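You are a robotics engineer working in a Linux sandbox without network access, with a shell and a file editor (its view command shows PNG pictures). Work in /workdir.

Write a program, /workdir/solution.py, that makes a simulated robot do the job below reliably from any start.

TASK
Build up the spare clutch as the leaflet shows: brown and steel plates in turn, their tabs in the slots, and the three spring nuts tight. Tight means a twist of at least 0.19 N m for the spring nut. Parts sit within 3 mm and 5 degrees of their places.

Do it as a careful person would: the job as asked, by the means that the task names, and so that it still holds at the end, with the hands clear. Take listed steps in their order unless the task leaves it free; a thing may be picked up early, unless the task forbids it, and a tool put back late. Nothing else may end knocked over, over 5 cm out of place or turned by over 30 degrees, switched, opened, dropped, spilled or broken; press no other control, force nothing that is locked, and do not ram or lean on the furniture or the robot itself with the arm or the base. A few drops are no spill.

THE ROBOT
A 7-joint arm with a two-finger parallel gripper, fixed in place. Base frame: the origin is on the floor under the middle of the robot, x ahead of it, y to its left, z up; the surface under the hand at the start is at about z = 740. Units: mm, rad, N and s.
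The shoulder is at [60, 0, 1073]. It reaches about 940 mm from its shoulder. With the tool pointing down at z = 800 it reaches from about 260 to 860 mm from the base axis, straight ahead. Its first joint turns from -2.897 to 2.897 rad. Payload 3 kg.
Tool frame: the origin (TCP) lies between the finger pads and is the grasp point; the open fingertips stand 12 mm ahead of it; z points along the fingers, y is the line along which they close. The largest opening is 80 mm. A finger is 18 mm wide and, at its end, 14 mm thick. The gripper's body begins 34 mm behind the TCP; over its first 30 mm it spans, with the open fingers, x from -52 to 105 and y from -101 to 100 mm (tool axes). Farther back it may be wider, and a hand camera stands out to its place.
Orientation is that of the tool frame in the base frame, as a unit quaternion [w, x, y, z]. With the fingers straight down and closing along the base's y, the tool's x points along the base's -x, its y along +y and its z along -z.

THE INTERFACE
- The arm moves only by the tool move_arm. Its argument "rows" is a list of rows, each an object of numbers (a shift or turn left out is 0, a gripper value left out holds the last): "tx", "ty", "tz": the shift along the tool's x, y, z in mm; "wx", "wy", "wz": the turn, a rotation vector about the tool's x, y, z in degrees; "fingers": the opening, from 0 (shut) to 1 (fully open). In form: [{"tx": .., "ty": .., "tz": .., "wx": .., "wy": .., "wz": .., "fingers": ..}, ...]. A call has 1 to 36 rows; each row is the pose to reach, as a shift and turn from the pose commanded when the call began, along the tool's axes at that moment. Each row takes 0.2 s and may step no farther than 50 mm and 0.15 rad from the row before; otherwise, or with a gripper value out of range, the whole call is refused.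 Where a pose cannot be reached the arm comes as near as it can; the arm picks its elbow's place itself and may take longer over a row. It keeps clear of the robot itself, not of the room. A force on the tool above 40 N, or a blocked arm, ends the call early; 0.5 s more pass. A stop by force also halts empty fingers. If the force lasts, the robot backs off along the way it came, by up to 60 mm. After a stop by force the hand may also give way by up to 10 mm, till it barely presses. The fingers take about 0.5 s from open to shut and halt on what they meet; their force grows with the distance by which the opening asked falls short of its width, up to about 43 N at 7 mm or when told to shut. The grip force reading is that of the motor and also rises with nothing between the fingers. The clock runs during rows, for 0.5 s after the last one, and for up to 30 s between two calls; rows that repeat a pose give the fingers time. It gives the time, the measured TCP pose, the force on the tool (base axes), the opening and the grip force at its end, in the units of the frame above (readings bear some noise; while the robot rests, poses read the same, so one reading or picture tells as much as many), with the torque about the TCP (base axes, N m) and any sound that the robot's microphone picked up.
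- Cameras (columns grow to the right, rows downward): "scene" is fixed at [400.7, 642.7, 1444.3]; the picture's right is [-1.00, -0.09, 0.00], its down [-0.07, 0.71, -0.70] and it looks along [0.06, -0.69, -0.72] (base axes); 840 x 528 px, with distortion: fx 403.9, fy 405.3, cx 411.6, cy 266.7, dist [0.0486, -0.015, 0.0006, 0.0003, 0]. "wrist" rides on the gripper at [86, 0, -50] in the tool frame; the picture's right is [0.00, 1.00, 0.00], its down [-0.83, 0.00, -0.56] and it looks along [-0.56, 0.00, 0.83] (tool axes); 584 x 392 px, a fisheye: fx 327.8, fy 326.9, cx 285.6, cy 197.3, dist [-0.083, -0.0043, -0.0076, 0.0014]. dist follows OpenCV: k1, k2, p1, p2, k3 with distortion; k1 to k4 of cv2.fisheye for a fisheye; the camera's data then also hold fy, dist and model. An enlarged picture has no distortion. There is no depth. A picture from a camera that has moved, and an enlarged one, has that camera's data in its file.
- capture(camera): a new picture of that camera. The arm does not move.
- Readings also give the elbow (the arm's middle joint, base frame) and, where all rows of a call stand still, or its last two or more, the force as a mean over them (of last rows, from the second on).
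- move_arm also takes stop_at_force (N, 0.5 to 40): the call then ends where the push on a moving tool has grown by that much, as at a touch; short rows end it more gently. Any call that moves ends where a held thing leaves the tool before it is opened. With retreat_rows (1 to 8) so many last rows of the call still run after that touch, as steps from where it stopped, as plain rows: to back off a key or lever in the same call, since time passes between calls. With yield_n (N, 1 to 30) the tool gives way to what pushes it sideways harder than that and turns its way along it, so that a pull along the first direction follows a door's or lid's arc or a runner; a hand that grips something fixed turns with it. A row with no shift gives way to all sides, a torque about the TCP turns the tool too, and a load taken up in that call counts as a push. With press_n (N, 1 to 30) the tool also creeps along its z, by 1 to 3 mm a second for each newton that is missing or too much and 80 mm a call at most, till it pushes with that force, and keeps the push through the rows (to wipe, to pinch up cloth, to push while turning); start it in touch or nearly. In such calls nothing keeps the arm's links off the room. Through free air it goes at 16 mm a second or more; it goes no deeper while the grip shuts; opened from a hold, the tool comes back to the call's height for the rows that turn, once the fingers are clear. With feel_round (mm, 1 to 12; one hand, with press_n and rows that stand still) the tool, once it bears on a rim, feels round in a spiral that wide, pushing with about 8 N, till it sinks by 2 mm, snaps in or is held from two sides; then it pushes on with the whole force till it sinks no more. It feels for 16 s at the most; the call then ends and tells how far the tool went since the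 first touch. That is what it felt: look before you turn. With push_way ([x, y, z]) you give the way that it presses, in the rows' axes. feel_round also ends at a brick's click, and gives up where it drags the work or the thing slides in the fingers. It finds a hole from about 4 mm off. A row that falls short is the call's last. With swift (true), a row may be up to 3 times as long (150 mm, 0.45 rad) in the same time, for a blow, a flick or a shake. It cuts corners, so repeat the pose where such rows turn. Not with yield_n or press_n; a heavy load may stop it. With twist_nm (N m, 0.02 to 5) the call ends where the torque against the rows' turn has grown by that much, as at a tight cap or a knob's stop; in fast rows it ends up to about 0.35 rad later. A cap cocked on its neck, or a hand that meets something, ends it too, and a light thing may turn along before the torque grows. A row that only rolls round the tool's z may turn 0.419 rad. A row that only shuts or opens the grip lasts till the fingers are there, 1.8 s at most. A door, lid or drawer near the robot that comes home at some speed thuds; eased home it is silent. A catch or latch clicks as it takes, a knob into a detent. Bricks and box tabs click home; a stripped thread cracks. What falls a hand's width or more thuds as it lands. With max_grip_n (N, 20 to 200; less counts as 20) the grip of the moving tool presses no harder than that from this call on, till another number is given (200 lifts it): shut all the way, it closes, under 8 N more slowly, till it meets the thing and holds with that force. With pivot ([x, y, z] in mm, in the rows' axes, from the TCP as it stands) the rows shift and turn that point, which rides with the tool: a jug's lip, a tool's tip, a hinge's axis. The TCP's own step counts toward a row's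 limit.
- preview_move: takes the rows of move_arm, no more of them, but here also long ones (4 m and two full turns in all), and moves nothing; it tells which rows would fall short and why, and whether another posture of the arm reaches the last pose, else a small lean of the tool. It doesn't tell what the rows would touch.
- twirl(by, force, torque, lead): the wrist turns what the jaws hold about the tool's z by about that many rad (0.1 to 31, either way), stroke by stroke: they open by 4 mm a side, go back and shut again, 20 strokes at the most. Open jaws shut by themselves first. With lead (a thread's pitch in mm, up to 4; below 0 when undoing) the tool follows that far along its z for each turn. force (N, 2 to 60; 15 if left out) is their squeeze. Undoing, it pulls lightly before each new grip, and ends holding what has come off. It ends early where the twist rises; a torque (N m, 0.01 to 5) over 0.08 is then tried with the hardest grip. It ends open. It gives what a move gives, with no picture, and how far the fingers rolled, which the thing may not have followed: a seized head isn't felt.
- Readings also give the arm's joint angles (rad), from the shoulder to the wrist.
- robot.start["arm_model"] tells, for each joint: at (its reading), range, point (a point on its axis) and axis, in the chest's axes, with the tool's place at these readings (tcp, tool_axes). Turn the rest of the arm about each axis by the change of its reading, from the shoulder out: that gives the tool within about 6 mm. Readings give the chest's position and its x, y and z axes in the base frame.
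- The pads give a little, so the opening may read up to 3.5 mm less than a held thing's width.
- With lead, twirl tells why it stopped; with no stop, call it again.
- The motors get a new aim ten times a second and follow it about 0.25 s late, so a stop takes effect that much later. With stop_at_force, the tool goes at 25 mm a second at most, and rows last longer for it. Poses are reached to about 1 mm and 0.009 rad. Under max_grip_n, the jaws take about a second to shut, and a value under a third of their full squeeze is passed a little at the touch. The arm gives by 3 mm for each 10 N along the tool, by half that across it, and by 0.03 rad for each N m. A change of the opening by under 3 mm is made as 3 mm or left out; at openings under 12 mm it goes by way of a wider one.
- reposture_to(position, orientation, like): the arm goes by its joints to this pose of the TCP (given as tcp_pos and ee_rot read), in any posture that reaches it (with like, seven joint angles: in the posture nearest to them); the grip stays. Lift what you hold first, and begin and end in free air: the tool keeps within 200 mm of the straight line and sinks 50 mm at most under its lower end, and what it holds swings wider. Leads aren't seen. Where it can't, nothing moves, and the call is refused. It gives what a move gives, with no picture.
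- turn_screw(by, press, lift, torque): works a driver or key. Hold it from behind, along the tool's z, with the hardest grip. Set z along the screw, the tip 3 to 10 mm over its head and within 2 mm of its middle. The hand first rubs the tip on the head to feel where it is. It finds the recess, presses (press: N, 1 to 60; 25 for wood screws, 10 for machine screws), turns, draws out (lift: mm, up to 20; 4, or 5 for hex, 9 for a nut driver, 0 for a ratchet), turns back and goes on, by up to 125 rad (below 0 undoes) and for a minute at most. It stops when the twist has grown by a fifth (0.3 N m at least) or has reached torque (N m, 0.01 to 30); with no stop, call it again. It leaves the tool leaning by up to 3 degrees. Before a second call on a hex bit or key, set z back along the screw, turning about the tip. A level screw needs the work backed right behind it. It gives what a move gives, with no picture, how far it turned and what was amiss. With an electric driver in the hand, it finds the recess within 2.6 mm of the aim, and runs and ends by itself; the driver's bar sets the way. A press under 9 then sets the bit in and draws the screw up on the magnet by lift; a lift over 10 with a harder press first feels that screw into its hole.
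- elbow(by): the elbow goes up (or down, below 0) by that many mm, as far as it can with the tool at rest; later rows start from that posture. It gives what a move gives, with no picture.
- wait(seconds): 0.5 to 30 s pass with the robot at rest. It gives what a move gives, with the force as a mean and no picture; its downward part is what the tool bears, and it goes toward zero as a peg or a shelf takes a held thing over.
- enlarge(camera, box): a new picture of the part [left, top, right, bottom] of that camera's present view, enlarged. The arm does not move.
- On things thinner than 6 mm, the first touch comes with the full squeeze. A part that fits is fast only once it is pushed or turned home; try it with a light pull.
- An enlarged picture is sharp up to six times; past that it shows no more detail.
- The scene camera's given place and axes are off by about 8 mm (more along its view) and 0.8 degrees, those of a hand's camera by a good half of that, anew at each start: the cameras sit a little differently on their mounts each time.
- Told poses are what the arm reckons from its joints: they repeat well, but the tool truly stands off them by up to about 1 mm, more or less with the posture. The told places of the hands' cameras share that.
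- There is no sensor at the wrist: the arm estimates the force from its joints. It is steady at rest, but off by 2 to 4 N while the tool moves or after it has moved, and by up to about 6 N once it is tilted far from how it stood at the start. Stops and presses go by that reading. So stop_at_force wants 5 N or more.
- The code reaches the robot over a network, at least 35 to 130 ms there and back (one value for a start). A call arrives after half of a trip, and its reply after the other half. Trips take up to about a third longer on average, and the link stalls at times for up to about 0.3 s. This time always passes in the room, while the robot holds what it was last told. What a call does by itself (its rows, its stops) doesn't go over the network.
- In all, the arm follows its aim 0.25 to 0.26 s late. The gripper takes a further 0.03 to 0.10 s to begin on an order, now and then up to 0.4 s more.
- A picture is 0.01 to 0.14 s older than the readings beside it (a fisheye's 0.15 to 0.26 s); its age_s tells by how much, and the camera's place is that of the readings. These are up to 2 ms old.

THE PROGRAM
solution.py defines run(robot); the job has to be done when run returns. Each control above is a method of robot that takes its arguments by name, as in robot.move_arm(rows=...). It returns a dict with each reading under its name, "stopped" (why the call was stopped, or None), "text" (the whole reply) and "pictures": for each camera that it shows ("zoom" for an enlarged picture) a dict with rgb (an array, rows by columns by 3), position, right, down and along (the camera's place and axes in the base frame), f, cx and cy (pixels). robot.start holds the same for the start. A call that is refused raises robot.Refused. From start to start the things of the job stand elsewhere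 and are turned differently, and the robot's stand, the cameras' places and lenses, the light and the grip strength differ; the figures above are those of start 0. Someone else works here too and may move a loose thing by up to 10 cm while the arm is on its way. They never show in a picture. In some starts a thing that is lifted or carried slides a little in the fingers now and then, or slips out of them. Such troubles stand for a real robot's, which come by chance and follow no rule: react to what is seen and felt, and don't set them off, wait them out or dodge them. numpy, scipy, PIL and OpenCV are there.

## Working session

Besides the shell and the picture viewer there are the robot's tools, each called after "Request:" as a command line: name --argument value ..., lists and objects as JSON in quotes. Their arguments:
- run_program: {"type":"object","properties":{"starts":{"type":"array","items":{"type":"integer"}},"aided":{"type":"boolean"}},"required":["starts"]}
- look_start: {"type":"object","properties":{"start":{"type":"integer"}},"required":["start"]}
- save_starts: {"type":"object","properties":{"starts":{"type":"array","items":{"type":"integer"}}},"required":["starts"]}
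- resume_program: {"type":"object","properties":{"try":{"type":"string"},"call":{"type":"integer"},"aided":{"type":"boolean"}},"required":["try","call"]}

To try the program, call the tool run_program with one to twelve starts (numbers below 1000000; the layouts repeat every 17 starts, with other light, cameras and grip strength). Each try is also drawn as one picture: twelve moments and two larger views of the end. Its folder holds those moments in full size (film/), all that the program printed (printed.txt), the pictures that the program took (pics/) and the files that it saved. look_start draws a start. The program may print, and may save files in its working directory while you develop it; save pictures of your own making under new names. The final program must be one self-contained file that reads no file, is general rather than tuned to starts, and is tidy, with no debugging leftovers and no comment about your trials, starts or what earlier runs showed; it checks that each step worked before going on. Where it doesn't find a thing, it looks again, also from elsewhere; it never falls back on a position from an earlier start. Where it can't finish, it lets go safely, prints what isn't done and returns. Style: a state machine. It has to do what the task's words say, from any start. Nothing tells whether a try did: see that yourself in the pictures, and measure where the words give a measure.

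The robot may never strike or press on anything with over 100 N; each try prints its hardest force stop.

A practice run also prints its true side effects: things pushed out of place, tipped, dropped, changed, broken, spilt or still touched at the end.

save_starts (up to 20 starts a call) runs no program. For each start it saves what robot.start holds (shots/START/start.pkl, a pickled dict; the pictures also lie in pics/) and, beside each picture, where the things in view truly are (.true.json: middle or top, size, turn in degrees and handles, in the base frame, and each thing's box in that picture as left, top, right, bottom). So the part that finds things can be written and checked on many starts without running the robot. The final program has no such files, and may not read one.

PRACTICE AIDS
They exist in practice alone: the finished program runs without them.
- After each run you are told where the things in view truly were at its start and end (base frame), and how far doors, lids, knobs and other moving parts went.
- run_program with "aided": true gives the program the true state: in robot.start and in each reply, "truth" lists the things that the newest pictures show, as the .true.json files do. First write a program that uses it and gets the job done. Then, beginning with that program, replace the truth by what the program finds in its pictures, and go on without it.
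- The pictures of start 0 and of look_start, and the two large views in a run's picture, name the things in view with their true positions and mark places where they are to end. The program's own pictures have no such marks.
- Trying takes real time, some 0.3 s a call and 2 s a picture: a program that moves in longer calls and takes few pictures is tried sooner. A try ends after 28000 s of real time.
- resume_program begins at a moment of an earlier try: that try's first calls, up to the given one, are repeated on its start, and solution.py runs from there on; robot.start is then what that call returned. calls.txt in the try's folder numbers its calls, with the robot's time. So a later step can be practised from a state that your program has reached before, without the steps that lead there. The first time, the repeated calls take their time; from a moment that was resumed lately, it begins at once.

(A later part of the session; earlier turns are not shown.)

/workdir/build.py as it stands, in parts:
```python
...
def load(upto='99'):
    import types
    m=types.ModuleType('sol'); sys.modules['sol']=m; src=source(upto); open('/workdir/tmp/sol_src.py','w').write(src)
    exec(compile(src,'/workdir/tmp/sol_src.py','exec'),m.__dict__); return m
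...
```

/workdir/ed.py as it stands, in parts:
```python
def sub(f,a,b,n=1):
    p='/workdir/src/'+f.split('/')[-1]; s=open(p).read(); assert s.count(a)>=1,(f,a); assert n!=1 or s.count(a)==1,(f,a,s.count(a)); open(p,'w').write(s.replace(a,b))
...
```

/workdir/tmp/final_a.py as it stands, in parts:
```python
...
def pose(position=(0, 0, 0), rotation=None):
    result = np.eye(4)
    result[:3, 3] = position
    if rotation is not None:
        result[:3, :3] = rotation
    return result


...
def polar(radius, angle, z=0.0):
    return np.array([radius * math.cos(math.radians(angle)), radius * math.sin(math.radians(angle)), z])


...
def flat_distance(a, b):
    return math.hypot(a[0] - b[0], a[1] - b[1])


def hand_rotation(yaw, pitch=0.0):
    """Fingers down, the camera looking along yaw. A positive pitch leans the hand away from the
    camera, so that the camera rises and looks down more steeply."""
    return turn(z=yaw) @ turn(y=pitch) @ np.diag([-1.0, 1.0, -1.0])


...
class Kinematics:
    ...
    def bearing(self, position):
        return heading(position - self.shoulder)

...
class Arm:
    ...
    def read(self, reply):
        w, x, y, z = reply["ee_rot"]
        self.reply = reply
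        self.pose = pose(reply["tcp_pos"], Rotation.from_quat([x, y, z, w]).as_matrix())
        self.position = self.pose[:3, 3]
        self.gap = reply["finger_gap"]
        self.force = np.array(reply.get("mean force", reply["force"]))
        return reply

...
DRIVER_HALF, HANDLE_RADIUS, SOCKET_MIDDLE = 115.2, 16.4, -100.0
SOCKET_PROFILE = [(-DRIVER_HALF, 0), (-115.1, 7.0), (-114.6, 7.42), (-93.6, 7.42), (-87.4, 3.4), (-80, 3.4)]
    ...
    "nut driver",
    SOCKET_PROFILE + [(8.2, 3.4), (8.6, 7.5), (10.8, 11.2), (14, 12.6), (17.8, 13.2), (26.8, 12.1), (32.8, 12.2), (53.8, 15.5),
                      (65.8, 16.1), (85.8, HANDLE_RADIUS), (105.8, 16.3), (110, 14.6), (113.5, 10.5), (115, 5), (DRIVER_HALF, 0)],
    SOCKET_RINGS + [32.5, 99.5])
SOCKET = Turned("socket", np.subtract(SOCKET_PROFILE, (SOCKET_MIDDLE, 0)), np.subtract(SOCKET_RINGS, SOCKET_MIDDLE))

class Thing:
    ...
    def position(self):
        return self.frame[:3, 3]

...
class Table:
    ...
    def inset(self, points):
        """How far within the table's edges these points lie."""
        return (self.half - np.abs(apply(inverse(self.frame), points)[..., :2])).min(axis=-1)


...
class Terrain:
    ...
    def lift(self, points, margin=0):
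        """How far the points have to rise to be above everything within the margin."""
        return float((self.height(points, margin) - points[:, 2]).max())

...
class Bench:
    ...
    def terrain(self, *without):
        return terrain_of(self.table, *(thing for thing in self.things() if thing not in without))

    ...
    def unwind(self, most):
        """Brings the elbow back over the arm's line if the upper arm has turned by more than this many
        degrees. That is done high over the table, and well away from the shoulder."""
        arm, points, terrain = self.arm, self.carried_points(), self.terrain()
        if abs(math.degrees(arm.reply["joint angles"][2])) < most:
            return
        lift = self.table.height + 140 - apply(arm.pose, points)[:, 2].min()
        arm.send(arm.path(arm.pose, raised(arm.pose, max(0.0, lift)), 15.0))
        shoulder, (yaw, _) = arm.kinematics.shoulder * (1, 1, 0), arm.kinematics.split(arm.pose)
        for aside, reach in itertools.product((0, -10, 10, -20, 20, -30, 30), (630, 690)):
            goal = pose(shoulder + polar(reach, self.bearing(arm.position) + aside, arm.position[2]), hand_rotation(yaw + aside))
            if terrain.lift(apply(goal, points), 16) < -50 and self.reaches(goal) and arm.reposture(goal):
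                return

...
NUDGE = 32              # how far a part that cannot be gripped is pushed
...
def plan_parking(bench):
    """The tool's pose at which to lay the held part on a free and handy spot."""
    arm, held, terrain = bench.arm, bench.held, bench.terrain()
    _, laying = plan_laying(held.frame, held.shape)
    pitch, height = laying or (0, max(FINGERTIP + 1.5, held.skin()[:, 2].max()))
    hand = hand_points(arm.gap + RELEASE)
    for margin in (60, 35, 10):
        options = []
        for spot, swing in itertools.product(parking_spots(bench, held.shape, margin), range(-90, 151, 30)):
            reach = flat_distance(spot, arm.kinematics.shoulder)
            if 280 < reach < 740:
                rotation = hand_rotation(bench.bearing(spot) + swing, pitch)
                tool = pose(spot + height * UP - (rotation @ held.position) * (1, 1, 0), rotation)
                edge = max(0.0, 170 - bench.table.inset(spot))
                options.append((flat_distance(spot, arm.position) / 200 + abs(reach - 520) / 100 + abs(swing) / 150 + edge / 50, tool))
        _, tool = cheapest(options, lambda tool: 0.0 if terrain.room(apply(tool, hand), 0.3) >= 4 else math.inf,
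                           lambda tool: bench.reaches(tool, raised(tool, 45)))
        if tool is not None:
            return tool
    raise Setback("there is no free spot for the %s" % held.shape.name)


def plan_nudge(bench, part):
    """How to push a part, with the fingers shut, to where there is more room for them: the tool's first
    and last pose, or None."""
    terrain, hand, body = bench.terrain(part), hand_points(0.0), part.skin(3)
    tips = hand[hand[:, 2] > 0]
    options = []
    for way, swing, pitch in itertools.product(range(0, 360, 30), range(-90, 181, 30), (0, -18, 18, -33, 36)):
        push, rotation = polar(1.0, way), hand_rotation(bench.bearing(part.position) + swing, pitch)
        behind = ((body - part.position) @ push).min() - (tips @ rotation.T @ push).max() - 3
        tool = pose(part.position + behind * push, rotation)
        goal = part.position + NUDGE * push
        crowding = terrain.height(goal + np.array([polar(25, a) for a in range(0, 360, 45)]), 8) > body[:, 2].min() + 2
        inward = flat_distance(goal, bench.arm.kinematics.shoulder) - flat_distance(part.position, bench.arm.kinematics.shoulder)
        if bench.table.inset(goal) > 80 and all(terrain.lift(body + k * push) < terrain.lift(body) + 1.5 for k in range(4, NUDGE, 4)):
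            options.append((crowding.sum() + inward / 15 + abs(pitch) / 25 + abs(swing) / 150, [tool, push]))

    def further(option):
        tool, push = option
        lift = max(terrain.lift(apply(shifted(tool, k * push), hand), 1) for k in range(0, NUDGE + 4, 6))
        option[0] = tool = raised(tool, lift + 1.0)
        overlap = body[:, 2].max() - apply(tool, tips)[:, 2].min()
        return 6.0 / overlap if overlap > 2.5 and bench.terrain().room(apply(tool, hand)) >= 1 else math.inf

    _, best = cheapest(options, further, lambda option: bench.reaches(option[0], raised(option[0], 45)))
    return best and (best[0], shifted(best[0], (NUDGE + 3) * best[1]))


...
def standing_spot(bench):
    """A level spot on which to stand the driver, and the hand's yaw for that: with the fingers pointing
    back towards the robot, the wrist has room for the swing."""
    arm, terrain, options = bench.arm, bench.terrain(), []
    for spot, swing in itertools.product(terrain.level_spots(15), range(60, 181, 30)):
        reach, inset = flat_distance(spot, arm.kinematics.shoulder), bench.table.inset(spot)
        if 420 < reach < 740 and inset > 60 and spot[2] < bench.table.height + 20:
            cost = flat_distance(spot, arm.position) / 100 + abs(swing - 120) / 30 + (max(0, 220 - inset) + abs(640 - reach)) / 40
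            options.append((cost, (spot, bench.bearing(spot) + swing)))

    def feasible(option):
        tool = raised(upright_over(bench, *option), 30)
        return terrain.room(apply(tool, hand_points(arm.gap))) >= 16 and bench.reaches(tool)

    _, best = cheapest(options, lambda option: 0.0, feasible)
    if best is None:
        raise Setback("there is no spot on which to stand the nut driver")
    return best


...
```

```bash
cd /workdir; cat > tmp/e1.py <<'EOF'
from ed import *
sub('20_arm.py','''        self.force = np.array(reply.get("mean force", reply["force"]))
''','''        self.force = np.array(reply.get("mean force", reply["force"]))  # DEV
''')
sub('30_shapes.py','''    SOCKET_PROFILE + [(8.2, 3.4), (8.6, 7.5), (10.8, 11.2), (14, 12.6), (17.8, 13.2), (26.8, 12.1), (32.8, 12.2), (53.8, 15.5),
                      (65.8, 16.1), (85.8, HANDLE_RADIUS), (105.8, 16.3), (110, 14.6), (113.5, 10.5), (115, 5), (DRIVER_HALF, 0)],
''','''    SOCKET_PROFILE + [(8.2, 3.4), (8.6, 7.5), (10.8, 11.2), (14, 12.6), (17.8, 13.2), (26.8, 12.1), (32.8, 12.2),
                      (53.8, 15.5), (65.8, 16.1), (85.8, HANDLE_RADIUS), (105.8, 16.3), (110, 14.6), (113.5, 10.5),
                      (115, 5), (DRIVER_HALF, 0)],
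''')
sub('60_bench.py','''            goal = pose(shoulder + polar(reach, self.bearing(arm.position) + aside, arm.position[2]), hand_rotation(yaw + aside))
''','''            place = shoulder + polar(reach, self.bearing(arm.position) + aside, arm.position[2])
            goal = pose(place, hand_rotation(yaw + aside))
''')
sub('70_plan.py','''                options.append((flat_distance(spot, arm.position) / 200 + abs(reach - 520) / 100 + abs(swing) / 150 + edge / 50, tool))
''','''                cost = flat_distance(spot, arm.position) / 200 + abs(reach - 520) / 100 + abs(swing) / 150 + edge / 50
                options.append((cost, tool))
''')
sub('70_plan.py','''        inward = flat_distance(goal, bench.arm.kinematics.shoulder) - flat_distance(part.position, bench.arm.kinematics.shoulder)
        if bench.table.inset(goal) > 80 and all(terrain.lift(body + k * push) < terrain.lift(body) + 1.5 for k in range(4, NUDGE, 4)):
            options.append((crowding.sum() + inward / 15 + abs(pitch) / 25 + abs(swing) / 150, [tool, push]))
''','''        outward = flat_distance(goal, shoulder) - flat_distance(part.position, shoulder)
        rises = (terrain.lift(body + k * push) - terrain.lift(body) for k in range(4, NUDGE, 4))
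        if bench.table.inset(goal) > 80 and all(rise < 1.5 for rise in rises):
            options.append((crowding.sum() + outward / 15 + abs(pitch) / 25 + abs(swing) / 150, [tool, push]))
''')
sub('70_plan.py','''    tips = hand[hand[:, 2] > 0]
''','''    tips, shoulder = hand[hand[:, 2] > 0], bench.arm.kinematics.shoulder
''')
sub('86_driver.py','''            cost = flat_distance(spot, arm.position) / 100 + abs(swing - 120) / 30 + (max(0, 220 - inset) + abs(640 - reach)) / 40
''','''            cramped = max(0, 220 - inset) + abs(640 - reach)
            cost = flat_distance(spot, arm.position) / 100 + abs(swing - 120) / 30 + cramped / 40
''')
EOF
python3 -c "exec(open('tmp/e1.py').read())"; python3 build.py final; python3 names.py | grep -v "unused local\|attr?"; cp solution.py tmp/final_a.py; python3 -c "print([(s,s%17) for s in (136,137,140,144,145,149,150,151,152,138)])"
```

```text
2631 lines
unused globals: ['BOSS_RADIUS', 'THREAD_START', '_']
unused attrs/methods: []
[(136, 0), (137, 1), (140, 4), (144, 8), (145, 9), (149, 13), (150, 14), (151, 15), (152, 16), (138, 2)]
```

Request:
run_program --starts '[136,137,138,140,144,145,149,150,151,152]' --aided false

```text
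start 136: the program ran to its end; ended at 1504 s after 708 calls; force stops 0; side effects: none; picture: runs/046_start136/film.png
truly, at the start (base frame, mm): clutch basket middle [573.0, -10.0, 785.0], turned -180.0 degrees; brown friction plate middle [405.0, 203.0, 758.0], turned -79.0 degrees; steel clutch plate middle [376.0, 347.0, 758.0], turned -79.0 degrees; brown friction plate middle [520.0, 375.0, 758.0], turned -79.0 degrees; steel clutch plate middle [548.0, 232.0, 758.0], turned -79.0 degrees; brown friction plate middle [590.0, -343.0, 758.0], turned -90.0 degrees; clutch pusher middle [591.0, -349.0, 756.0], turned -95.0 degrees; pressure plate middle [636.0, -199.0, 767.0], turned 97.0 degrees; red clutch spring middle [367.0, -141.0, 758.0], turned 73.0 degrees; red clutch spring middle [513.0, -133.0, 758.0], turned -79.0 degrees; red clutch spring middle [523.0, -428.0, 749.0], turned 24.0 degrees; spring nut middle [428.0, -136.0, 754.0], turned -56.0 degrees; spring nut middle [466.0, -359.0, 754.0], turned 66.0 degrees; spring nut middle [450.0, -210.0, 754.0], turned 104.0 degrees; clutch plate board middle [462.0, 289.0, 748.0], turned -79.0 degrees; clutch leaflet middle [822.0, 43.0, 873.0], turned -89.0 degrees
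truly, at the end (base frame, mm): clutch basket middle [572.0, -11.0, 785.0], turned 180.0 degrees; brown friction plate middle [572.0, -11.0, 785.0], turned 180.0 degrees; brown friction plate middle [571.0, -10.0, 795.0], turned 180.0 degrees; pressure plate middle [572.0, -10.0, 806.0], turned 60.0 degrees; red clutch spring middle [553.0, 1.0, 809.0], turned 36.0 degrees; red clutch spring middle [590.0, 0.0, 809.0], turned -140.0 degrees; red clutch spring middle [572.0, -32.0, 809.0], turned 37.0 degrees; spring nut middle [591.0, 0.0, 823.0], turned -26.0 degrees; spring nut middle [572.0, -33.0, 823.0], turned 97.0 degrees; spring nut middle [553.0, 0.0, 823.0], turned 150.0 degrees; yellow nut driver middle [399.0, -292.0, 764.0], turned -90.0 degrees; clutch spring board middle [515.0, -268.0, 750.0], turned -90.0 degrees
Part 1 of 13 is in its seat: the pusher.
Part 2 of 13 is in its seat: the brown plate.
Part 3 of 13 is in its seat: the steel plate.
Part 4 of 13 is in its seat: the brown plate.
Part 5 of 13 is in its seat: the steel plate.
Part 6 of 13 is in its seat: the brown plate.
Part 7 of 13 is in its seat: the pressure plate.
Setback: the spring has moved.
Part 8 of 13 is in its seat: the spring.
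Part 9 of 13 is in its seat: the spring.
Part 10 of 13 is in its seat: the spring.
Part 11 of 13 is in its seat: the nut.
Part 12 of 13 is in its seat: the nut.
Part 13 of 13 is in its seat: the nut.
Nut 1 of 3 is tight, at 0.36 N m.
Nut 2 of 3 is tight, at 0.39 N m.
Nut 3 of 3 is tight, at 0.38 N m.
The clutch is built and its three nuts are tight; the nut driver is back in its place.

start 137: the program ran to its end; ended at 1879 s after 857 calls; force stops 0; side effects: none; picture: runs/046_start137/film.png
truly, at the start (base frame, mm): clutch basket middle [494.0, 490.0, 785.0], turned -47.0 degrees; brown friction plate middle [180.0, 499.0, 758.0], turned -49.0 degrees; steel clutch plate middle [85.0, 609.0, 758.0], turned -49.0 degrees; brown friction plate middle [195.0, 705.0, 758.0], turned -49.0 degrees; steel clutch plate middle [291.0, 594.0, 758.0], turned -49.0 degrees; brown friction plate middle [751.0, 204.0, 758.0], turned -52.0 degrees; clutch pusher middle [796.0, 298.0, 748.0], turned -71.0 degrees; pressure plate middle [659.0, 275.0, 767.0], turned 107.0 degrees; red clutch spring middle [685.0, 149.0, 758.0], turned 46.0 degrees; red clutch spring middle [585.0, 354.0, 758.0], turned 173.0 degrees; red clutch spring middle [610.0, 160.0, 758.0], turned -5.0 degrees; spring nut middle [470.0, 223.0, 754.0], turned 79.0 degrees; spring nut middle [706.0, 116.0, 754.0], turned 141.0 degrees; spring nut middle [468.0, 310.0, 745.0], turned -97.0 degrees; yellow nut driver middle [574.0, 116.0, 764.0], turned -52.0 degrees; clutch spring board middle [646.0, 217.0, 750.0], turned -52.0 degrees
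truly, at the end (base frame, mm): clutch basket middle [493.0, 490.0, 785.0], turned -46.0 degrees; brown friction plate middle [493.0, 490.0, 795.0], turned -106.0 degrees; pressure plate middle [493.0, 490.0, 806.0], turned -168.0 degrees; red clutch spring middle [509.0, 505.0, 809.0], turned 67.0 degrees; red clutch spring middle [498.0, 468.0, 809.0], turned -10.0 degrees; spring nut middle [498.0, 469.0, 823.0], turned 82.0 degrees; spring nut middle [509.0, 505.0, 823.0], turned 119.0 degrees; spring nut middle [472.0, 496.0, 823.0], turned -93.0 degrees; yellow nut driver middle [570.0, 127.0, 764.0], turned -52.0 degrees; clutch spring board middle [646.0, 217.0, 750.0], turned -52.0 degrees
Part 1 of 13 is in its seat: the pusher.
Part 2 of 13 is in its seat: the brown plate.
Setback: the arm stopped on its way: stopped in row 9: the held thing left the tool; the commanded pose is now the measured one.
Part 3 of 13 is in its seat: the steel plate.
Part 4 of 13 is in its seat: the brown plate.
Part 5 of 13 is in its seat: the steel plate.
Part 6 of 13 is in its seat: the brown plate.
Part 7 of 13 is in its seat: the pressure plate.
Setback: the arm stopped on its way: stopped in row 6: the held thing left the tool; the commanded pose is now the measured one.
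Setback: the arm stopped on its way: stopped in row 5: the held thing left the tool; the commanded pose is now the measured one.
Part 8 of 13 is in its seat: the spring.
Setback: the arm stopped on its way: stopped in row 13: the held thing left the tool; the commanded pose is now the measured one.
Setback: the arm stopped on its way: stopped in row 10: the held thing left the tool; the commanded pose is now the measured one.
Part 9 of 13 is in its seat: the spring.
Part 10 of 13 is in its seat: the spring.
Part 11 of 13 is in its seat: the nut.
Part 12 of 13 is in its seat: the nut.
Setback: the nut has moved.
Part 13 of 13 is in its seat: the nut.
Nut 1 of 3 is tight, at 0.40 N m.
Nut 2 of 3 is tight, at 0.35 N m.
Nut 3 of 3 is tight, at 0.41 N m.
The clutch is built and its three nuts are tight; the nut driver is back in its place.

start 138: the program ran to its end; ended at 1470 s after 676 calls; force stops 0; side effects: none; picture: runs/046_start138/film.png
truly, at the start (base frame, mm): clutch basket middle [625.0, 416.0, 785.0], turned -47.0 degrees; brown friction plate middle [407.0, 452.0, 758.0], turned -43.0 degrees; steel clutch plate middle [301.0, 552.0, 758.0], turned -43.0 degrees; brown friction plate middle [401.0, 659.0, 758.0], turned -43.0 degrees; steel clutch plate middle [507.0, 559.0, 758.0], turned -43.0 degrees; brown friction plate middle [872.0, 175.0, 758.0], turned -45.0 degrees; clutch pusher middle [861.0, 260.0, 756.0], turned -25.0 degrees; pressure plate middle [791.0, 333.0, 765.0], turned -32.0 degrees; red clutch spring middle [910.0, 78.0, 747.0], turned 49.0 degrees; red clutch spring middle [809.0, 44.0, 758.0], turned -60.0 degrees; red clutch spring middle [694.0, 172.0, 758.0], turned -108.0 degrees; spring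 nut middle [745.0, 179.0, 754.0], turned -163.0 degrees; spring nut middle [590.0, 189.0, 754.0], turned 110.0 degrees; spring nut middle [671.0, 303.0, 745.0], turned 83.0 degrees; clutch plate board middle [404.0, 556.0, 748.0], turned -43.0 degrees
truly, at the end (base frame, mm): clutch basket middle [624.0, 415.0, 785.0], turned -47.0 degrees; brown friction plate middle [624.0, 415.0, 795.0], turned 72.0 degrees; pressure plate middle [624.0, 415.0, 806.0], turned 72.0 degrees; red clutch spring middle [640.0, 430.0, 809.0], turned 19.0 degrees; red clutch spring middle [603.0, 422.0, 809.0], turned -178.0 degrees; spring nut middle [640.0, 430.0, 823.0], turned 152.0 degrees; spring nut middle [629.0, 394.0, 823.0], turned 123.0 degrees; spring nut middle [603.0, 421.0, 823.0], turned 2.0 degrees; yellow nut driver middle [701.0, 76.0, 764.0], turned -45.0 degrees; clutch spring board middle [766.0, 174.0, 750.0], turned -45.0 degrees
Part 1 of 13 is in its seat: the pusher.
Part 2 of 13 is in its seat: the brown plate.
Part 3 of 13 is in its seat: the steel plate.
Part 4 of 13 is in its seat: the brown plate.
Part 5 of 13 is in its seat: the steel plate.
Part 6 of 13 is in its seat: the brown plate.
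Setback: the pressure plate caught on its way to its seat.
Setback: the pressure plate caught on its way to its seat.
Part 7 of 13 is in its seat: the pressure plate.
Part 8 of 13 is in its seat: the spring.
Part 9 of 13 is in its seat: the spring.
Part 10 of 13 is in its seat: the spring.
Part 11 of 13 is in its seat: the nut.
Part 12 of 13 is in its seat: the nut.
Part 13 of 13 is in its seat: the nut.
Nut 1 of 3 is tight, at 0.36 N m.
Nut 2 of 3 is tight, at 0.34 N m.
Nut 3 of 3 is tight, at 0.40 N m.
The clutch is built and its three nuts are tight; the nut driver is back in its place.

start 140: the program ran to its end; ended at 1423 s after 668 calls; force stops 0; side effects: none; picture: runs/046_start140/film.png
truly, at the start (base frame, mm): clutch basket middle [505.0, 526.0, 785.0], turned -136.0 degrees; brown friction plate middle [318.0, 600.0, 758.0], turned -42.0 degrees; steel clutch plate middle [210.0, 698.0, 758.0], turned -42.0 degrees; brown friction plate middle [308.0, 806.0, 758.0], turned -42.0 degrees; steel clutch plate middle [416.0, 708.0, 758.0], turned -42.0 degrees; brown friction plate middle [790.0, 262.0, 758.0], turned -53.0 degrees; clutch pusher middle [794.0, 274.0, 756.0], turned -111.0 degrees; pressure plate middle [702.0, 380.0, 767.0], turned -53.0 degrees; red clutch spring middle [749.0, 164.0, 758.0], turned -94.0 degrees; red clutch spring middle [503.0, 306.0, 758.0], turned 165.0 degrees; red clutch spring middle [712.0, 524.0, 749.0], turned -54.0 degrees; spring nut middle [681.0, 190.0, 754.0], turned -58.0 degrees; spring nut middle [581.0, 328.0, 754.0], turned -33.0 degrees; spring nut middle [631.0, 325.0, 754.0], turned -2.0 degrees; clutch plate board middle [313.0, 703.0, 748.0], turned -42.0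 degrees
truly, at the end (base frame, mm): clutch basket middle [505.0, 526.0, 785.0], turned -136.0 degrees; brown friction plate middle [505.0, 525.0, 795.0], turned -136.0 degrees; pressure plate middle [505.0, 525.0, 806.0], turned -16.0 degrees; red clutch spring middle [520.0, 509.0, 809.0], turned 9.0 degrees; red clutch spring middle [511.0, 547.0, 809.0], turned 126.0 degrees; spring nut middle [520.0, 510.0, 823.0], turned -41.0 degrees; spring nut middle [511.0, 547.0, 823.0], turned -46.0 degrees; spring nut middle [484.0, 520.0, 823.0], turned -53.0 degrees; yellow nut driver middle [608.0, 188.0, 764.0], turned -53.0 degrees; clutch spring board middle [685.0, 277.0, 750.0], turned -53.0 degrees
Part 1 of 13 is in its seat: the pusher.
Part 2 of 13 is in its seat: the brown plate.
Part 3 of 13 is in its seat: the steel plate.
Part 4 of 13 is in its seat: the brown plate.
Part 5 of 13 is in its seat: the steel plate.
Setback: the arm stopped on its way: stopped in row 4: the held thing left the tool; the commanded pose is now the measured one.
Part 6 of 13 is in its seat: the brown plate.
Part 7 of 13 is in its seat: the pressure plate.
Part 8 of 13 is in its seat: the spring.
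Part 9 of 13 is in its seat: the spring.
Part 10 of 13 is in its seat: the spring.
Part 11 of 13 is in its seat: the nut.
Part 12 of 13 is in its seat: the nut.
Part 13 of 13 is in its seat: the nut.
Nut 1 of 3 is tight, at 0.45 N m.
Nut 2 of 3 is tight, at 0.37 N m.
Nut 3 of 3 is tight, at 0.39 N m.
The clutch is built and its three nuts are tight; the nut driver is back in its place.

start 144: the program ran to its end; ended at 1801 s after 786 calls; force stops 0; side effects: none; picture: runs/046_start144/film.png
truly, at the start (base frame, mm): clutch basket middle [502.0, 514.0, 785.0], turned -44.0 degrees; brown friction plate middle [257.0, 558.0, 758.0], turned -53.0 degrees; steel clutch plate middle [169.0, 674.0, 758.0], turned -53.0 degrees; brown friction plate middle [285.0, 763.0, 758.0], turned -53.0 degrees; steel clutch plate middle [373.0, 647.0, 758.0], turned -53.0 degrees; brown friction plate middle [765.0, 280.0, 766.0], turned -43.0 degrees; clutch pusher middle [683.0, 500.0, 747.0], turned -39.0 degrees; pressure plate middle [797.0, 212.0, 761.0], turned -153.0 degrees; red clutch spring middle [715.0, 144.0, 758.0], turned -140.0 degrees; red clutch spring middle [579.0, 407.0, 758.0], turned -81.0 degrees; red clutch spring middle [445.0, 296.0, 747.0], turned -134.0 degrees; spring nut middle [488.0, 258.0, 754.0], turned -72.0 degrees; spring nut middle [479.0, 327.0, 747.0], turned 36.0 degrees; spring nut middle [659.0, 380.0, 754.0], turned 106.0 degrees; yellow nut driver middle [603.0, 167.0, 764.0], turned -43.0 degrees; clutch spring board middle [659.0, 277.0, 750.0], turned -43.0 degrees
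truly, at the end (base frame, mm): clutch basket middle [502.0, 515.0, 785.0], turned -44.0 degrees; brown friction plate middle [502.0, 515.0, 795.0], turned 75.0 degrees; pressure plate middle [502.0, 514.0, 806.0], turned -44.0 degrees; red clutch spring middle [516.0, 530.0, 809.0], turned -124.0 degrees; red clutch spring middle [480.0, 521.0, 809.0], turned 142.0 degrees; red clutch spring middle [507.0, 494.0, 809.0], turned 172.0 degrees; spring nut middle [517.0, 530.0, 823.0], turned -27.0 degrees; spring nut middle [480.0, 520.0, 823.0], turned 2.0 degrees; spring nut middle [508.0, 493.0, 823.0], turned 44.0 degrees; yellow nut driver middle [597.0, 177.0, 764.0], turned -44.0 degrees; clutch spring board middle [659.0, 277.0, 750.0], turned -43.0 degrees
Setback: the pusher caught on its way to its seat.
Part 1 of 13 is in its seat: the pusher.
Part 2 of 13 is in its seat: the brown plate.
Part 3 of 13 is in its seat: the steel plate.
Part 4 of 13 is in its seat: the brown plate.
Part 5 of 13 is in its seat: the steel plate.
Part 6 of 13 is in its seat: the brown plate.
Part 7 of 13 is in its seat: the pressure plate.
Setback: the arm stopped on its way: stopped in row 5: the held thing left the tool; the commanded pose is now the measured one.
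Part 8 of 13 is in its seat: the spring.
Part 9 of 13 is in its seat: the spring.
Part 10 of 13 is in its seat: the spring.
Part 11 of 13 is in its seat: the nut.
Part 12 of 13 is in its seat: the nut.
Part 13 of 13 is in its seat: the nut.
Nut 1 of 3 is tight, at 0.41 N m.
Nut 2 of 3 is tight, at 0.35 N m.
Nut 3 of 3 is tight, at 0.36 N m.
The clutch is built and its three nuts are tight; the nut driver is back in its place.

start 145: the program ran to its end; ended at 1656 s after 788 calls; force stops 0; side effects: none; picture: runs/046_start145/film.png
truly, at the start (base frame, mm): clutch basket middle [493.0, 441.0, 785.0], turned -47.0 degrees; brown friction plate middle [251.0, 499.0, 758.0], turned -53.0 degrees; steel clutch plate middle [163.0, 615.0, 758.0], turned -53.0 degrees; brown friction plate middle [279.0, 704.0, 758.0], turned -53.0 degrees; steel clutch plate middle [367.0, 588.0, 758.0], turned -53.0 degrees; brown friction plate middle [768.0, 217.0, 758.0], turned -46.0 degrees; clutch pusher middle [503.0, 219.0, 756.0], turned -164.0 degrees; pressure plate middle [660.0, 364.0, 767.0], turned 155.0 degrees; red clutch spring middle [542.0, 337.0, 747.0], turned -134.0 degrees; red clutch spring middle [483.0, 249.0, 758.0], turned 99.0 degrees; red clutch spring middle [670.0, 139.0, 758.0], turned -81.0 degrees; spring nut middle [762.0, 348.0, 747.0], turned 133.0 degrees; spring nut middle [463.0, 180.0, 745.0], turned -95.0 degrees; spring nut middle [667.0, 203.0, 754.0], turned -140.0 degrees; clutch plate board middle [265.0, 602.0, 748.0], turned -53.0 degrees; clutch leaflet middle [677.0, 623.0, 873.0], turned -42.0 degrees
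truly, at the end (base frame, mm): clutch basket middle [493.0, 441.0, 785.0], turned -47.0 degrees; brown friction plate middle [493.0, 441.0, 790.0], turned -107.0 degrees; brown friction plate middle [493.0, 441.0, 795.0], turned 73.0 degrees; pressure plate middle [493.0, 441.0, 806.0], turned 73.0 degrees; red clutch spring middle [472.0, 447.0, 809.0], turned -104.0 degrees; red clutch spring middle [497.0, 419.0, 809.0], turned 140.0 degrees; red clutch spring middle [509.0, 455.0, 809.0], turned -70.0 degrees; spring nut middle [498.0, 420.0, 823.0], turned -131.0 degrees; spring nut middle [472.0, 447.0, 823.0], turned -106.0 degrees; spring nut middle [509.0, 456.0, 823.0], turned 152.0 degrees; yellow nut driver middle [595.0, 123.0, 764.0], turned -47.0 degrees; clutch spring board middle [662.0, 220.0, 750.0], turned -46.0 degrees
Part 1 of 13 is in its seat: the pusher.
Part 2 of 13 is in its seat: the brown plate.
Part 3 of 13 is in its seat: the steel plate.
Setback: the arm stopped on its way: stopped in row 5: the held thing left the tool; the commanded pose is now the measured one.
Part 4 of 13 is in its seat: the brown plate.
Part 5 of 13 is in its seat: the steel plate.
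Part 6 of 13 is in its seat: the brown plate.
Part 7 of 13 is in its seat: the pressure plate.
Part 8 of 13 is in its seat: the spring.
Part 9 of 13 is in its seat: the spring.
Part 10 of 13 is in its seat: the spring.
Part 11 of 13 is in its seat: the nut.
Part 12 of 13 is in its seat: the nut.
Part 13 of 13 is in its seat: the nut.
Setback: the socket does not sink over the nut.
Nut 1 of 3 is tight, at 0.41 N m.
Nut 2 of 3 is tight, at 0.37 N m.
Nut 3 of 3 is tight, at 0.36 N m.
The clutch is built and its three nuts are tight; the nut driver is back in its place.

start 149: the program ran to its end; ended at 1683 s after 754 calls; force stops 0; side effects: none; picture: runs/046_start149/film.png
truly, at the start (base frame, mm): clutch basket middle [501.0, 566.0, 785.0], turned -28.0 degrees; brown friction plate middle [215.0, 555.0, 758.0], turned -45.0 degrees; steel clutch plate middle [112.0, 659.0, 758.0], turned -45.0 degrees; brown friction plate middle [216.0, 761.0, 758.0], turned -45.0 degrees; steel clutch plate middle [319.0, 657.0, 758.0], turned -45.0 degrees; brown friction plate middle [743.0, 323.0, 758.0], turned -41.0 degrees; clutch pusher middle [803.0, 356.0, 756.0], turned 34.0 degrees; pressure plate middle [613.0, 410.0, 767.0], turned -130.0 degrees; red clutch spring middle [673.0, 277.0, 758.0], turned 38.0 degrees; red clutch spring middle [643.0, 535.0, 747.0], turned 142.0 degrees; red clutch spring middle [699.0, 439.0, 758.0], turned 103.0 degrees; spring nut middle [661.0, 199.0, 754.0], turned -159.0 degrees; spring nut middle [755.0, 432.0, 747.0], turned -163.0 degrees; spring nut middle [717.0, 209.0, 754.0], turned 11.0 degrees; yellow nut driver middle [585.0, 205.0, 764.0], turned -41.0 degrees; clutch spring board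 middle [637.0, 316.0, 750.0], turned -41.0 degrees
truly, at the end (base frame, mm): clutch basket middle [501.0, 566.0, 785.0], turned -28.0 degrees; brown friction plate middle [501.0, 567.0, 785.0], turned -88.0 degrees; brown friction plate middle [501.0, 566.0, 795.0], turned -148.0 degrees; pressure plate middle [501.0, 566.0, 806.0], turned -149.0 degrees; red clutch spring middle [511.0, 585.0, 809.0], turned 53.0 degrees; red clutch spring middle [479.0, 565.0, 809.0], turned 45.0 degrees; red clutch spring middle [513.0, 547.0, 809.0], turned -152.0 degrees; spring nut middle [513.0, 548.0, 823.0], turned -161.0 degrees; spring nut middle [479.0, 565.0, 823.0], turned 161.0 degrees; spring nut middle [511.0, 586.0, 823.0], turned 21.0 degrees; yellow nut driver middle [577.0, 215.0, 764.0], turned -42.0 degrees; clutch spring board middle [637.0, 316.0, 750.0], turned -41.0 degrees
Part 1 of 13 is in its seat: the pusher.
Part 2 of 13 is in its seat: the brown plate.
Part 3 of 13 is in its seat: the steel plate.
Part 4 of 13 is in its seat: the brown plate.
Part 5 of 13 is in its seat: the steel plate.
Part 6 of 13 is in its seat: the brown plate.
Part 7 of 13 is in its seat: the pressure plate.
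Part 8 of 13 is in its seat: the spring.
Part 9 of 13 is in its seat: the spring.
Part 10 of 13 is in its seat: the spring.
Setback: the arm stopped on its way: stopped in row 15: the held thing left the tool; the commanded pose is now the measured one.
Part 11 of 13 is in its seat: the nut.
Part 12 of 13 is in its seat: the nut.
Part 13 of 13 is in its seat: the nut.
Nut 1 of 3 is tight, at 0.35 N m.
Nut 2 of 3 is tight, at 0.41 N m.
Nut 3 of 3 is tight, at 0.45 N m.
The clutch is built and its three nuts are tight; the nut driver is back in its place.

start 150: the program ran to its end; ended at 1642 s after 782 calls; force stops 0; side effects: none; picture: runs/046_start150/film.png
truly, at the start (base frame, mm): clutch basket middle [594.0, -96.0, 785.0], turned -96.0 degrees; brown friction plate middle [429.0, 103.0, 758.0], turned -83.0 degrees; steel clutch plate middle [411.0, 248.0, 758.0], turned -83.0 degrees; brown friction plate middle [556.0, 266.0, 758.0], turned -83.0 degrees; steel clutch plate middle [574.0, 121.0, 758.0], turned -83.0 degrees; brown friction plate middle [595.0, -453.0, 758.0], turned -94.0 degrees; clutch pusher middle [471.0, -482.0, 756.0], turned -117.0 degrees; pressure plate middle [607.0, -307.0, 767.0], turned -94.0 degrees; red clutch spring middle [531.0, -266.0, 758.0], turned -99.0 degrees; red clutch spring middle [449.0, -411.0, 758.0], turned -148.0 degrees; red clutch spring middle [520.0, -233.0, 758.0], turned -1.0 degrees; spring nut middle [455.0, -306.0, 754.0], turned -93.0 degrees; spring nut middle [318.0, -212.0, 745.0], turned -29.0 degrees; spring nut middle [452.0, -447.0, 754.0], turned 3.0 degrees; yellow nut driver middle [406.0, -399.0, 764.0], turned -94.0 degrees; clutch spring board middle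 [526.0, -373.0, 750.0], turned -94.0 degrees
truly, at the end (base frame, mm): clutch basket middle [594.0, -96.0, 785.0], turned -96.0 degrees; brown friction plate middle [594.0, -96.0, 785.0], turned -156.0 degrees; brown friction plate middle [593.0, -95.0, 795.0], turned -156.0 degrees; pressure plate middle [594.0, -95.0, 806.0], turned -96.0 degrees; red clutch spring middle [580.0, -113.0, 809.0], turned -145.0 degrees; red clutch spring middle [615.0, -98.0, 809.0], turned -120.0 degrees; red clutch spring middle [584.0, -75.0, 809.0], turned 15.0 degrees; spring nut middle [585.0, -75.0, 823.0], turned -108.0 degrees; spring nut middle [581.0, -113.0, 823.0], turned -22.0 degrees; spring nut middle [616.0, -98.0, 823.0], turned -3.0 degrees; yellow nut driver middle [410.0, -386.0, 764.0], turned -94.0 degrees; clutch spring board middle [527.0, -374.0, 750.0], turned -94.0 degrees
Part 1 of 13 is in its seat: the pusher.
Part 2 of 13 is in its seat: the brown plate.
Setback: the arm stopped on its way: stopped in row 5: the held thing left the tool; the commanded pose is now the measured one.
Setback: the arm stopped on its way: stopped in row 5: the held thing left the tool; the commanded pose is now the measured one.
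Part 3 of 13 is in its seat: the steel plate.
Part 4 of 13 is in its seat: the brown plate.
Part 5 of 13 is in its seat: the steel plate.
Part 6 of 13 is in its seat: the brown plate.
Part 7 of 13 is in its seat: the pressure plate.
Part 8 of 13 is in its seat: the spring.
Setback: the arm stopped on its way: stopped in row 11: the held thing left the tool; the commanded pose is now the measured one.
Part 9 of 13 is in its seat: the spring.
Part 10 of 13 is in its seat: the spring.
Part 11 of 13 is in its seat: the nut.
Part 12 of 13 is in its seat: the nut.
Part 13 of 13 is in its seat: the nut.
Nut 1 of 3 is tight, at 0.39 N m.
Nut 2 of 3 is tight, at 0.42 N m.
Nut 3 of 3 is tight, at 0.35 N m.
The clutch is built and its three nuts are tight; the nut driver is back in its place.

start 151: the program ran to its end; ended at 1662 s after 765 calls; force stops 0; side effects: none; picture: runs/046_start151/film.png
truly, at the start (base frame, mm): clutch basket middle [534.0, 481.0, 785.0], turned -42.0 degrees; brown friction plate middle [252.0, 513.0, 758.0], turned -49.0 degrees; steel clutch plate middle [156.0, 624.0, 758.0], turned -49.0 degrees; brown friction plate middle [267.0, 719.0, 758.0], turned -49.0 degrees; steel clutch plate middle [362.0, 608.0, 758.0], turned -49.0 degrees; brown friction plate middle [809.0, 230.0, 758.0], turned -51.0 degrees; clutch pusher middle [814.0, 292.0, 756.0], turned -136.0 degrees; pressure plate middle [717.0, 345.0, 767.0], turned -51.0 degrees; red clutch spring middle [630.0, 302.0, 758.0], turned -51.0 degrees; red clutch spring middle [540.0, 260.0, 758.0], turned 72.0 degrees; red clutch spring middle [858.0, 318.0, 747.0], turned 131.0 degrees; spring nut middle [678.0, 273.0, 754.0], turned -37.0 degrees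; spring nut middle [651.0, 409.0, 747.0], turned 82.0 degrees; spring nut middle [597.0, 264.0, 754.0], turned 17.0 degrees; yellow nut driver middle [633.0, 141.0, 764.0], turned -51.0 degrees; clutch spring board middle [703.0, 242.0, 750.0], turned -51.0 degrees
truly, at the end (base frame, mm): clutch basket middle [534.0, 480.0, 785.0], turned -41.0 degrees; brown friction plate middle [534.0, 480.0, 795.0], turned -101.0 degrees; pressure plate middle [534.0, 480.0, 806.0], turned -41.0 degrees; red clutch spring middle [512.0, 485.0, 809.0], turned 160.0 degrees; red clutch spring middle [541.0, 459.0, 809.0], turned 132.0 degrees; red clutch spring middle [548.0, 497.0, 809.0], turned -110.0 degrees; spring nut middle [548.0, 497.0, 823.0], turned -55.0 degrees; spring nut middle [512.0, 484.0, 823.0], turned -56.0 degrees; spring nut middle [541.0, 459.0, 823.0], turned -8.0 degrees; yellow nut driver middle [627.0, 151.0, 764.0], turned -51.0 degrees; clutch spring board middle [703.0, 242.0, 750.0], turned -51.0 degrees
Part 1 of 13 is in its seat: the pusher.
Part 2 of 13 is in its seat: the brown plate.
Part 3 of 13 is in its seat: the steel plate.
Part 4 of 13 is in its seat: the brown plate.
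Part 5 of 13 is in its seat: the steel plate.
Setback: the arm stopped on its way: stopped in row 10: the held thing left the tool; the commanded pose is now the measured one.
Part 6 of 13 is in its seat: the brown plate.
Part 7 of 13 is in its seat: the pressure plate.
Part 8 of 13 is in its seat: the spring.
Part 9 of 13 is in its seat: the spring.
Setback: the arm stopped on its way: stopped in row 19: the held thing left the tool; the commanded pose is now the measured one.
Part 10 of 13 is in its seat: the spring.
Part 11 of 13 is in its seat: the nut.
Part 12 of 13 is in its seat: the nut.
Part 13 of 13 is in its seat: the nut.
Nut 1 of 3 is tight, at 0.41 N m.
Nut 2 of 3 is tight, at 0.35 N m.
Nut 3 of 3 is tight, at 0.37 N m.
The clutch is built and its three nuts are tight; the nut driver is back in its place.

start 152: the program ran to its end; ended at 1457 s after 656 calls; force stops 0; side effects: none; picture: runs/046_start152/film.png
truly, at the start (base frame, mm): clutch basket middle [609.0, 388.0, 785.0], turned -52.0 degrees; brown friction plate middle [375.0, 456.0, 758.0], turned -41.0 degrees; steel clutch plate middle [266.0, 552.0, 758.0], turned -41.0 degrees; brown friction plate middle [362.0, 662.0, 758.0], turned -41.0 degrees; steel clutch plate middle [472.0, 565.0, 758.0], turned -41.0 degrees; brown friction plate middle [876.0, 170.0, 758.0], turned -47.0 degrees; clutch pusher middle [817.0, 112.0, 756.0], turned 109.0 degrees; pressure plate middle [839.0, 278.0, 765.0], turned 44.0 degrees; red clutch spring middle [852.0, 78.0, 758.0], turned -139.0 degrees; red clutch spring middle [763.0, 144.0, 758.0], turned -70.0 degrees; red clutch spring middle [766.0, 368.0, 758.0], turned 82.0 degrees; spring nut middle [711.0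, 213.0, 754.0], turned 178.0 degrees; spring nut middle [763.0, 196.0, 754.0], turned 60.0 degrees; spring nut middle [663.0, 266.0, 754.0], turned -127.0 degrees; clutch plate board middle [369.0, 559.0, 748.0], turned -41.0 degrees
truly, at the end (base frame, mm): clutch basket middle [608.0, 388.0, 785.0], turned -52.0 degrees; brown friction plate middle [608.0, 388.0, 795.0], turned -112.0 degrees; pressure plate middle [607.0, 388.0, 806.0], turned -53.0 degrees; red clutch spring middle [610.0, 367.0, 809.0], turned 40.0 degrees; red clutch spring middle [587.0, 396.0, 809.0], turned 12.0 degrees; spring nut middle [611.0, 366.0, 823.0], turned 150.0 degrees; spring nut middle [625.0, 401.0, 823.0], turned -2.0 degrees; spring nut middle [588.0, 396.0, 823.0], turned 135.0 degrees; yellow nut driver middle [700.0, 77.0, 764.0], turned -47.0 degrees; clutch spring board middle [770.0, 173.0, 750.0], turned -47.0 degrees
Part 1 of 13 is in its seat: the pusher.
Part 2 of 13 is in its seat: the brown plate.
Part 3 of 13 is in its seat: the steel plate.
Part 4 of 13 is in its seat: the brown plate.
Part 5 of 13 is in its seat: the steel plate.
Part 6 of 13 is in its seat: the brown plate.
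Part 7 of 13 is in its seat: the pressure plate.
Part 8 of 13 is in its seat: the spring.
Part 9 of 13 is in its seat: the spring.
Setback: the spring has moved.
Part 10 of 13 is in its seat: the spring.
Part 11 of 13 is in its seat: the nut.
Part 12 of 13 is in its seat: the nut.
Part 13 of 13 is in its seat: the nut.
Nut 1 of 3 is tight, at 0.42 N m.
Nut 2 of 3 is tight, at 0.42 N m.
Nut 3 of 3 is tight, at 0.34 N m.
The clutch is built and its three nuts are tight; the nut driver is back in its place.
```

```bash
cd /workdir; cmp solution.py tmp/final_a.py && echo same; grep -h twists runs/044*/printed.txt runs/045*/printed.txt | cut -c1-150; ls runs/046_start137 runs/046_start137/film; grep -hi "force\|side" runs/046*/printed.txt | head; python3 - <<'EOF'
import pickle,glob,numpy as np
sds=[]
for d in sorted(glob.glob('/workdir/runs/044*')):
    L=pickle.load(open(d+'/log.pkl','rb')); run=[]
    for n,kw,r in L['calls']:
        rows=kw.get('rows',[])
        if n=='move_arm' and len(rows)==3 and set(kw)=={'rows'} and 'wz' in rows[-1] and abs(np.linalg.norm([rows[-1][k] for k in ('wx','wy','wz')])-3)<0.05: run.append(r['torque'][2])
        else:
            if len(run)==6: sds.append(np.std(run,ddof=1))
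            run=[]
print(len(sds),'idle sd',np.sqrt(np.mean(np.square(sds))).round(3),np.round(sds,2))
EOF
```

```text
same
      twists [0.19 0.13 0.16 0.4  0.3  0.4 ] idle 0.17 gap 31.6
      twists [0.38 0.25 0.32 0.37 0.26 0.5 ] idle 0.19 gap 31.6
      twists [-0.16  0.22  0.2   0.41  0.32  0.53] idle 0.22 gap 31.6
      twists [0.2  0.22 0.22 0.26 0.35 0.47] idle 0.02 gap 31.3
      twists [0.12 0.2  0.17 0.36 0.36 0.49] idle 0.00 gap 31.3
      twists [0.26 0.25 0.2  0.3  0.31 0.44] idle 0.03 gap 31.3
      twists [0.35 0.21 0.21 0.4  0.27 0.46] idle 0.09 gap 31.3
      twists [0.16 0.3  0.32 0.18 0.48 0.44] idle 0.06 gap 31.3
      twists [0.11 0.18 0.16 0.25 0.42 0.31 0.47] idle 0.10 gap 31.3
      twists [0.18 0.21 0.25 0.26 0.35 0.28 0.57] idle 0.09 gap 31.5
      twists [0.16 0.44 0.38 0.37] idle 0.06 gap 31.5
      twists [0.14 0.29 0.3  0.4  0.3  0.3  0.43] idle 0.13 gap 31.5
      twists [0.17 0.22 0.26 0.22 0.24 0.28 0.36 0.42] idle 0.13 gap 29.1
      twists [0.26 0.34 0.16 0.3  0.48 0.34] idle 0.04 gap 29.1
      twists [0.22 0.29 0.37 0.4 ] idle 0.12 gap 29.1
      twists [0.4  1.18 1.04] idle -0.13 gap 31.6
      twists [0.16 0.21 0.22 0.03 0.12 0.44 0.49] idle -0.04 gap 31.6
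      twists [0.1  0.32 0.21 0.29 0.37 0.3  0.58] idle -0.07 gap 31.6
      twists [0.14 0.14 0.34 0.22 0.36 0.4  0.38] idle -0.12 gap 32.6
      twists [0.16 0.25 0.26 0.4  0.39] idle -0.10 gap 32.3
      twists [0.21 0.11 0.3  0.28 0.41 0.54] idle -0.07 gap 31.6
      twists [ 0.04 -0.05 -0.06  0.09  0.18  0.18  0.28  0.27  0.48] idle 0.07 gap 31.6
      twists [0.18 0.12 0.34 0.14 0.14 0.4  0.41 0.39] idle 0.04 gap 31.6
      twists [0.13 0.24 0.35 0.36 0.01 0.25 0.49 0.55] idle -0.02 gap 31.6
      twists [0.34 0.3  0.39] idle -0.04 gap 31.5
      twists [0.38 0.48 0.56] idle 0.01 gap 31.5
      twists [0.46 0.46 0.36] idle -0.01 gap 31.5
runs/046_start137:
calls.txt
film
film.png
pics
printed.txt
solution.py

runs/046_start137/film:
00_0s.png
01_51s.png
02_130s.png
03_207s.png
04_294s.png
05_411s.png
06_650s.png
07_906s.png
08_1185s.png
09_1385s.png
10_1621s.png
11_1879s.png
26 idle sd 0.07 [0.04 0.08 0.09 0.02 0.05 0.02 0.08 0.11 0.05 0.06 0.11 0.07 0.04 0.05
 0.08 0.02 0.1  0.1  0.03 0.09 0.04 0.07 0.05 0.09 0.08 0.07]
```

View /workdir/runs/046_start137/film.png

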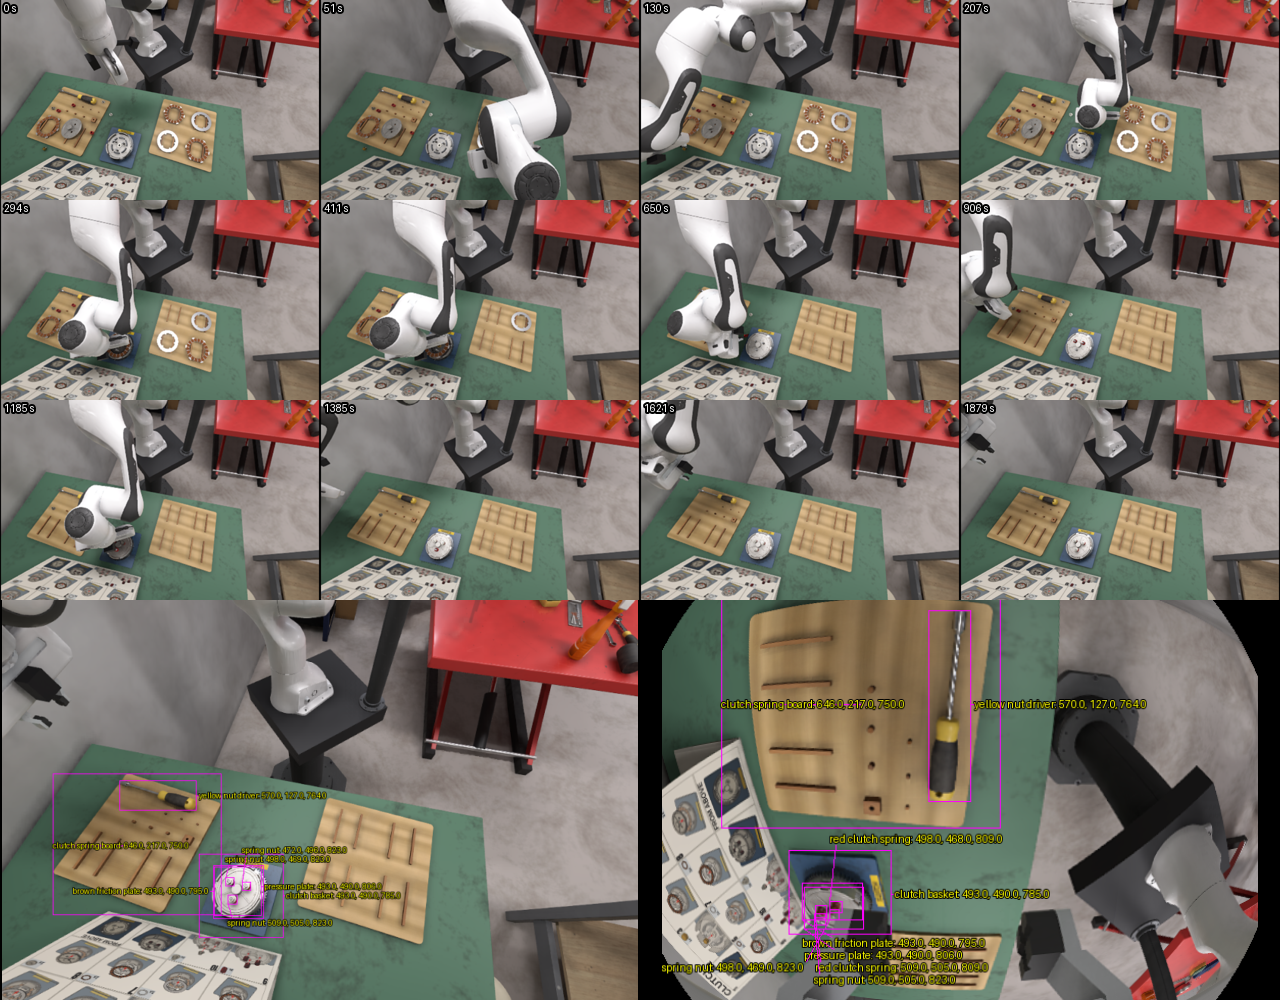

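```bash
cd /workdir; ls runs/046_start136/pics | head -30; ls runs/046_start136/pics | wc -l; sed -n 40,75p runs/046_start136/calls.txt | cut -c1-200; cat runs/046_start136/pics/$(ls runs/046_start136/pics | grep json | sed -n 20p) | head -30
```

```text
000_scene.json
000_scene.png
000_wrist.json
000_wrist.png
003_zoom.json
003_zoom.png
004_wrist.json
004_wrist.png
007_zoom.json
007_zoom.png
010_zoom.json
010_zoom.png
012_zoom.json
012_zoom.png
015_zoom.json
015_zoom.png
017_wrist.json
017_wrist.png
020_wrist.json
020_wrist.png
022_wrist.json
022_wrist.png
025_zoom.json
025_zoom.png
027_zoom.json
027_zoom.png
030_zoom.json
030_zoom.png
032_zoom.json
032_zoom.png
352
40 78.2 s enlarge
41 81.6 s move_arm
42 81.7 s enlarge
43 84.9 s move_arm
44 85.0 s enlarge
45 118.0 s move_arm
46 118.1 s enlarge
47 122.7 s move_arm
48 122.8 s enlarge
49 131.1 s move_arm
50 131.1 s enlarge
51 132.8 s move_arm
52 136.1 s move_arm
53 137.5 s move_arm
54 139.3 s move_arm
55 143.9 s move_arm
56 144.0 s enlarge
57 146.5 s move_arm
58 148.7 s move_arm
59 150.1 s move_arm
60 152.1 s move_arm
61 157.9 s move_arm
62 158.0 s enlarge
63 162.4 s move_arm
64 162.5 s enlarge
65 173.2 s move_arm
66 173.3 s enlarge
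67 174.9 s move_arm
68 178.3 s move_arm
69 179.7 s move_arm
70 181.5 s move_arm
71 185.8 s move_arm
72 185.9 s enlarge
73 188.4 s move_arm
74 190.6 s move_arm
75 191.9 s move_arm
{"position": [491.1, -255.4, 1020.9], "right": [0.5117, 0.8592, -0.0054], "down": [0.8222, -0.4878, 0.2935], "along": [0.2495, -0.1547, -0.9559], "f": 500.7, "cx": 288.1, "cy": 433.6, "age_s": 0.204}
```

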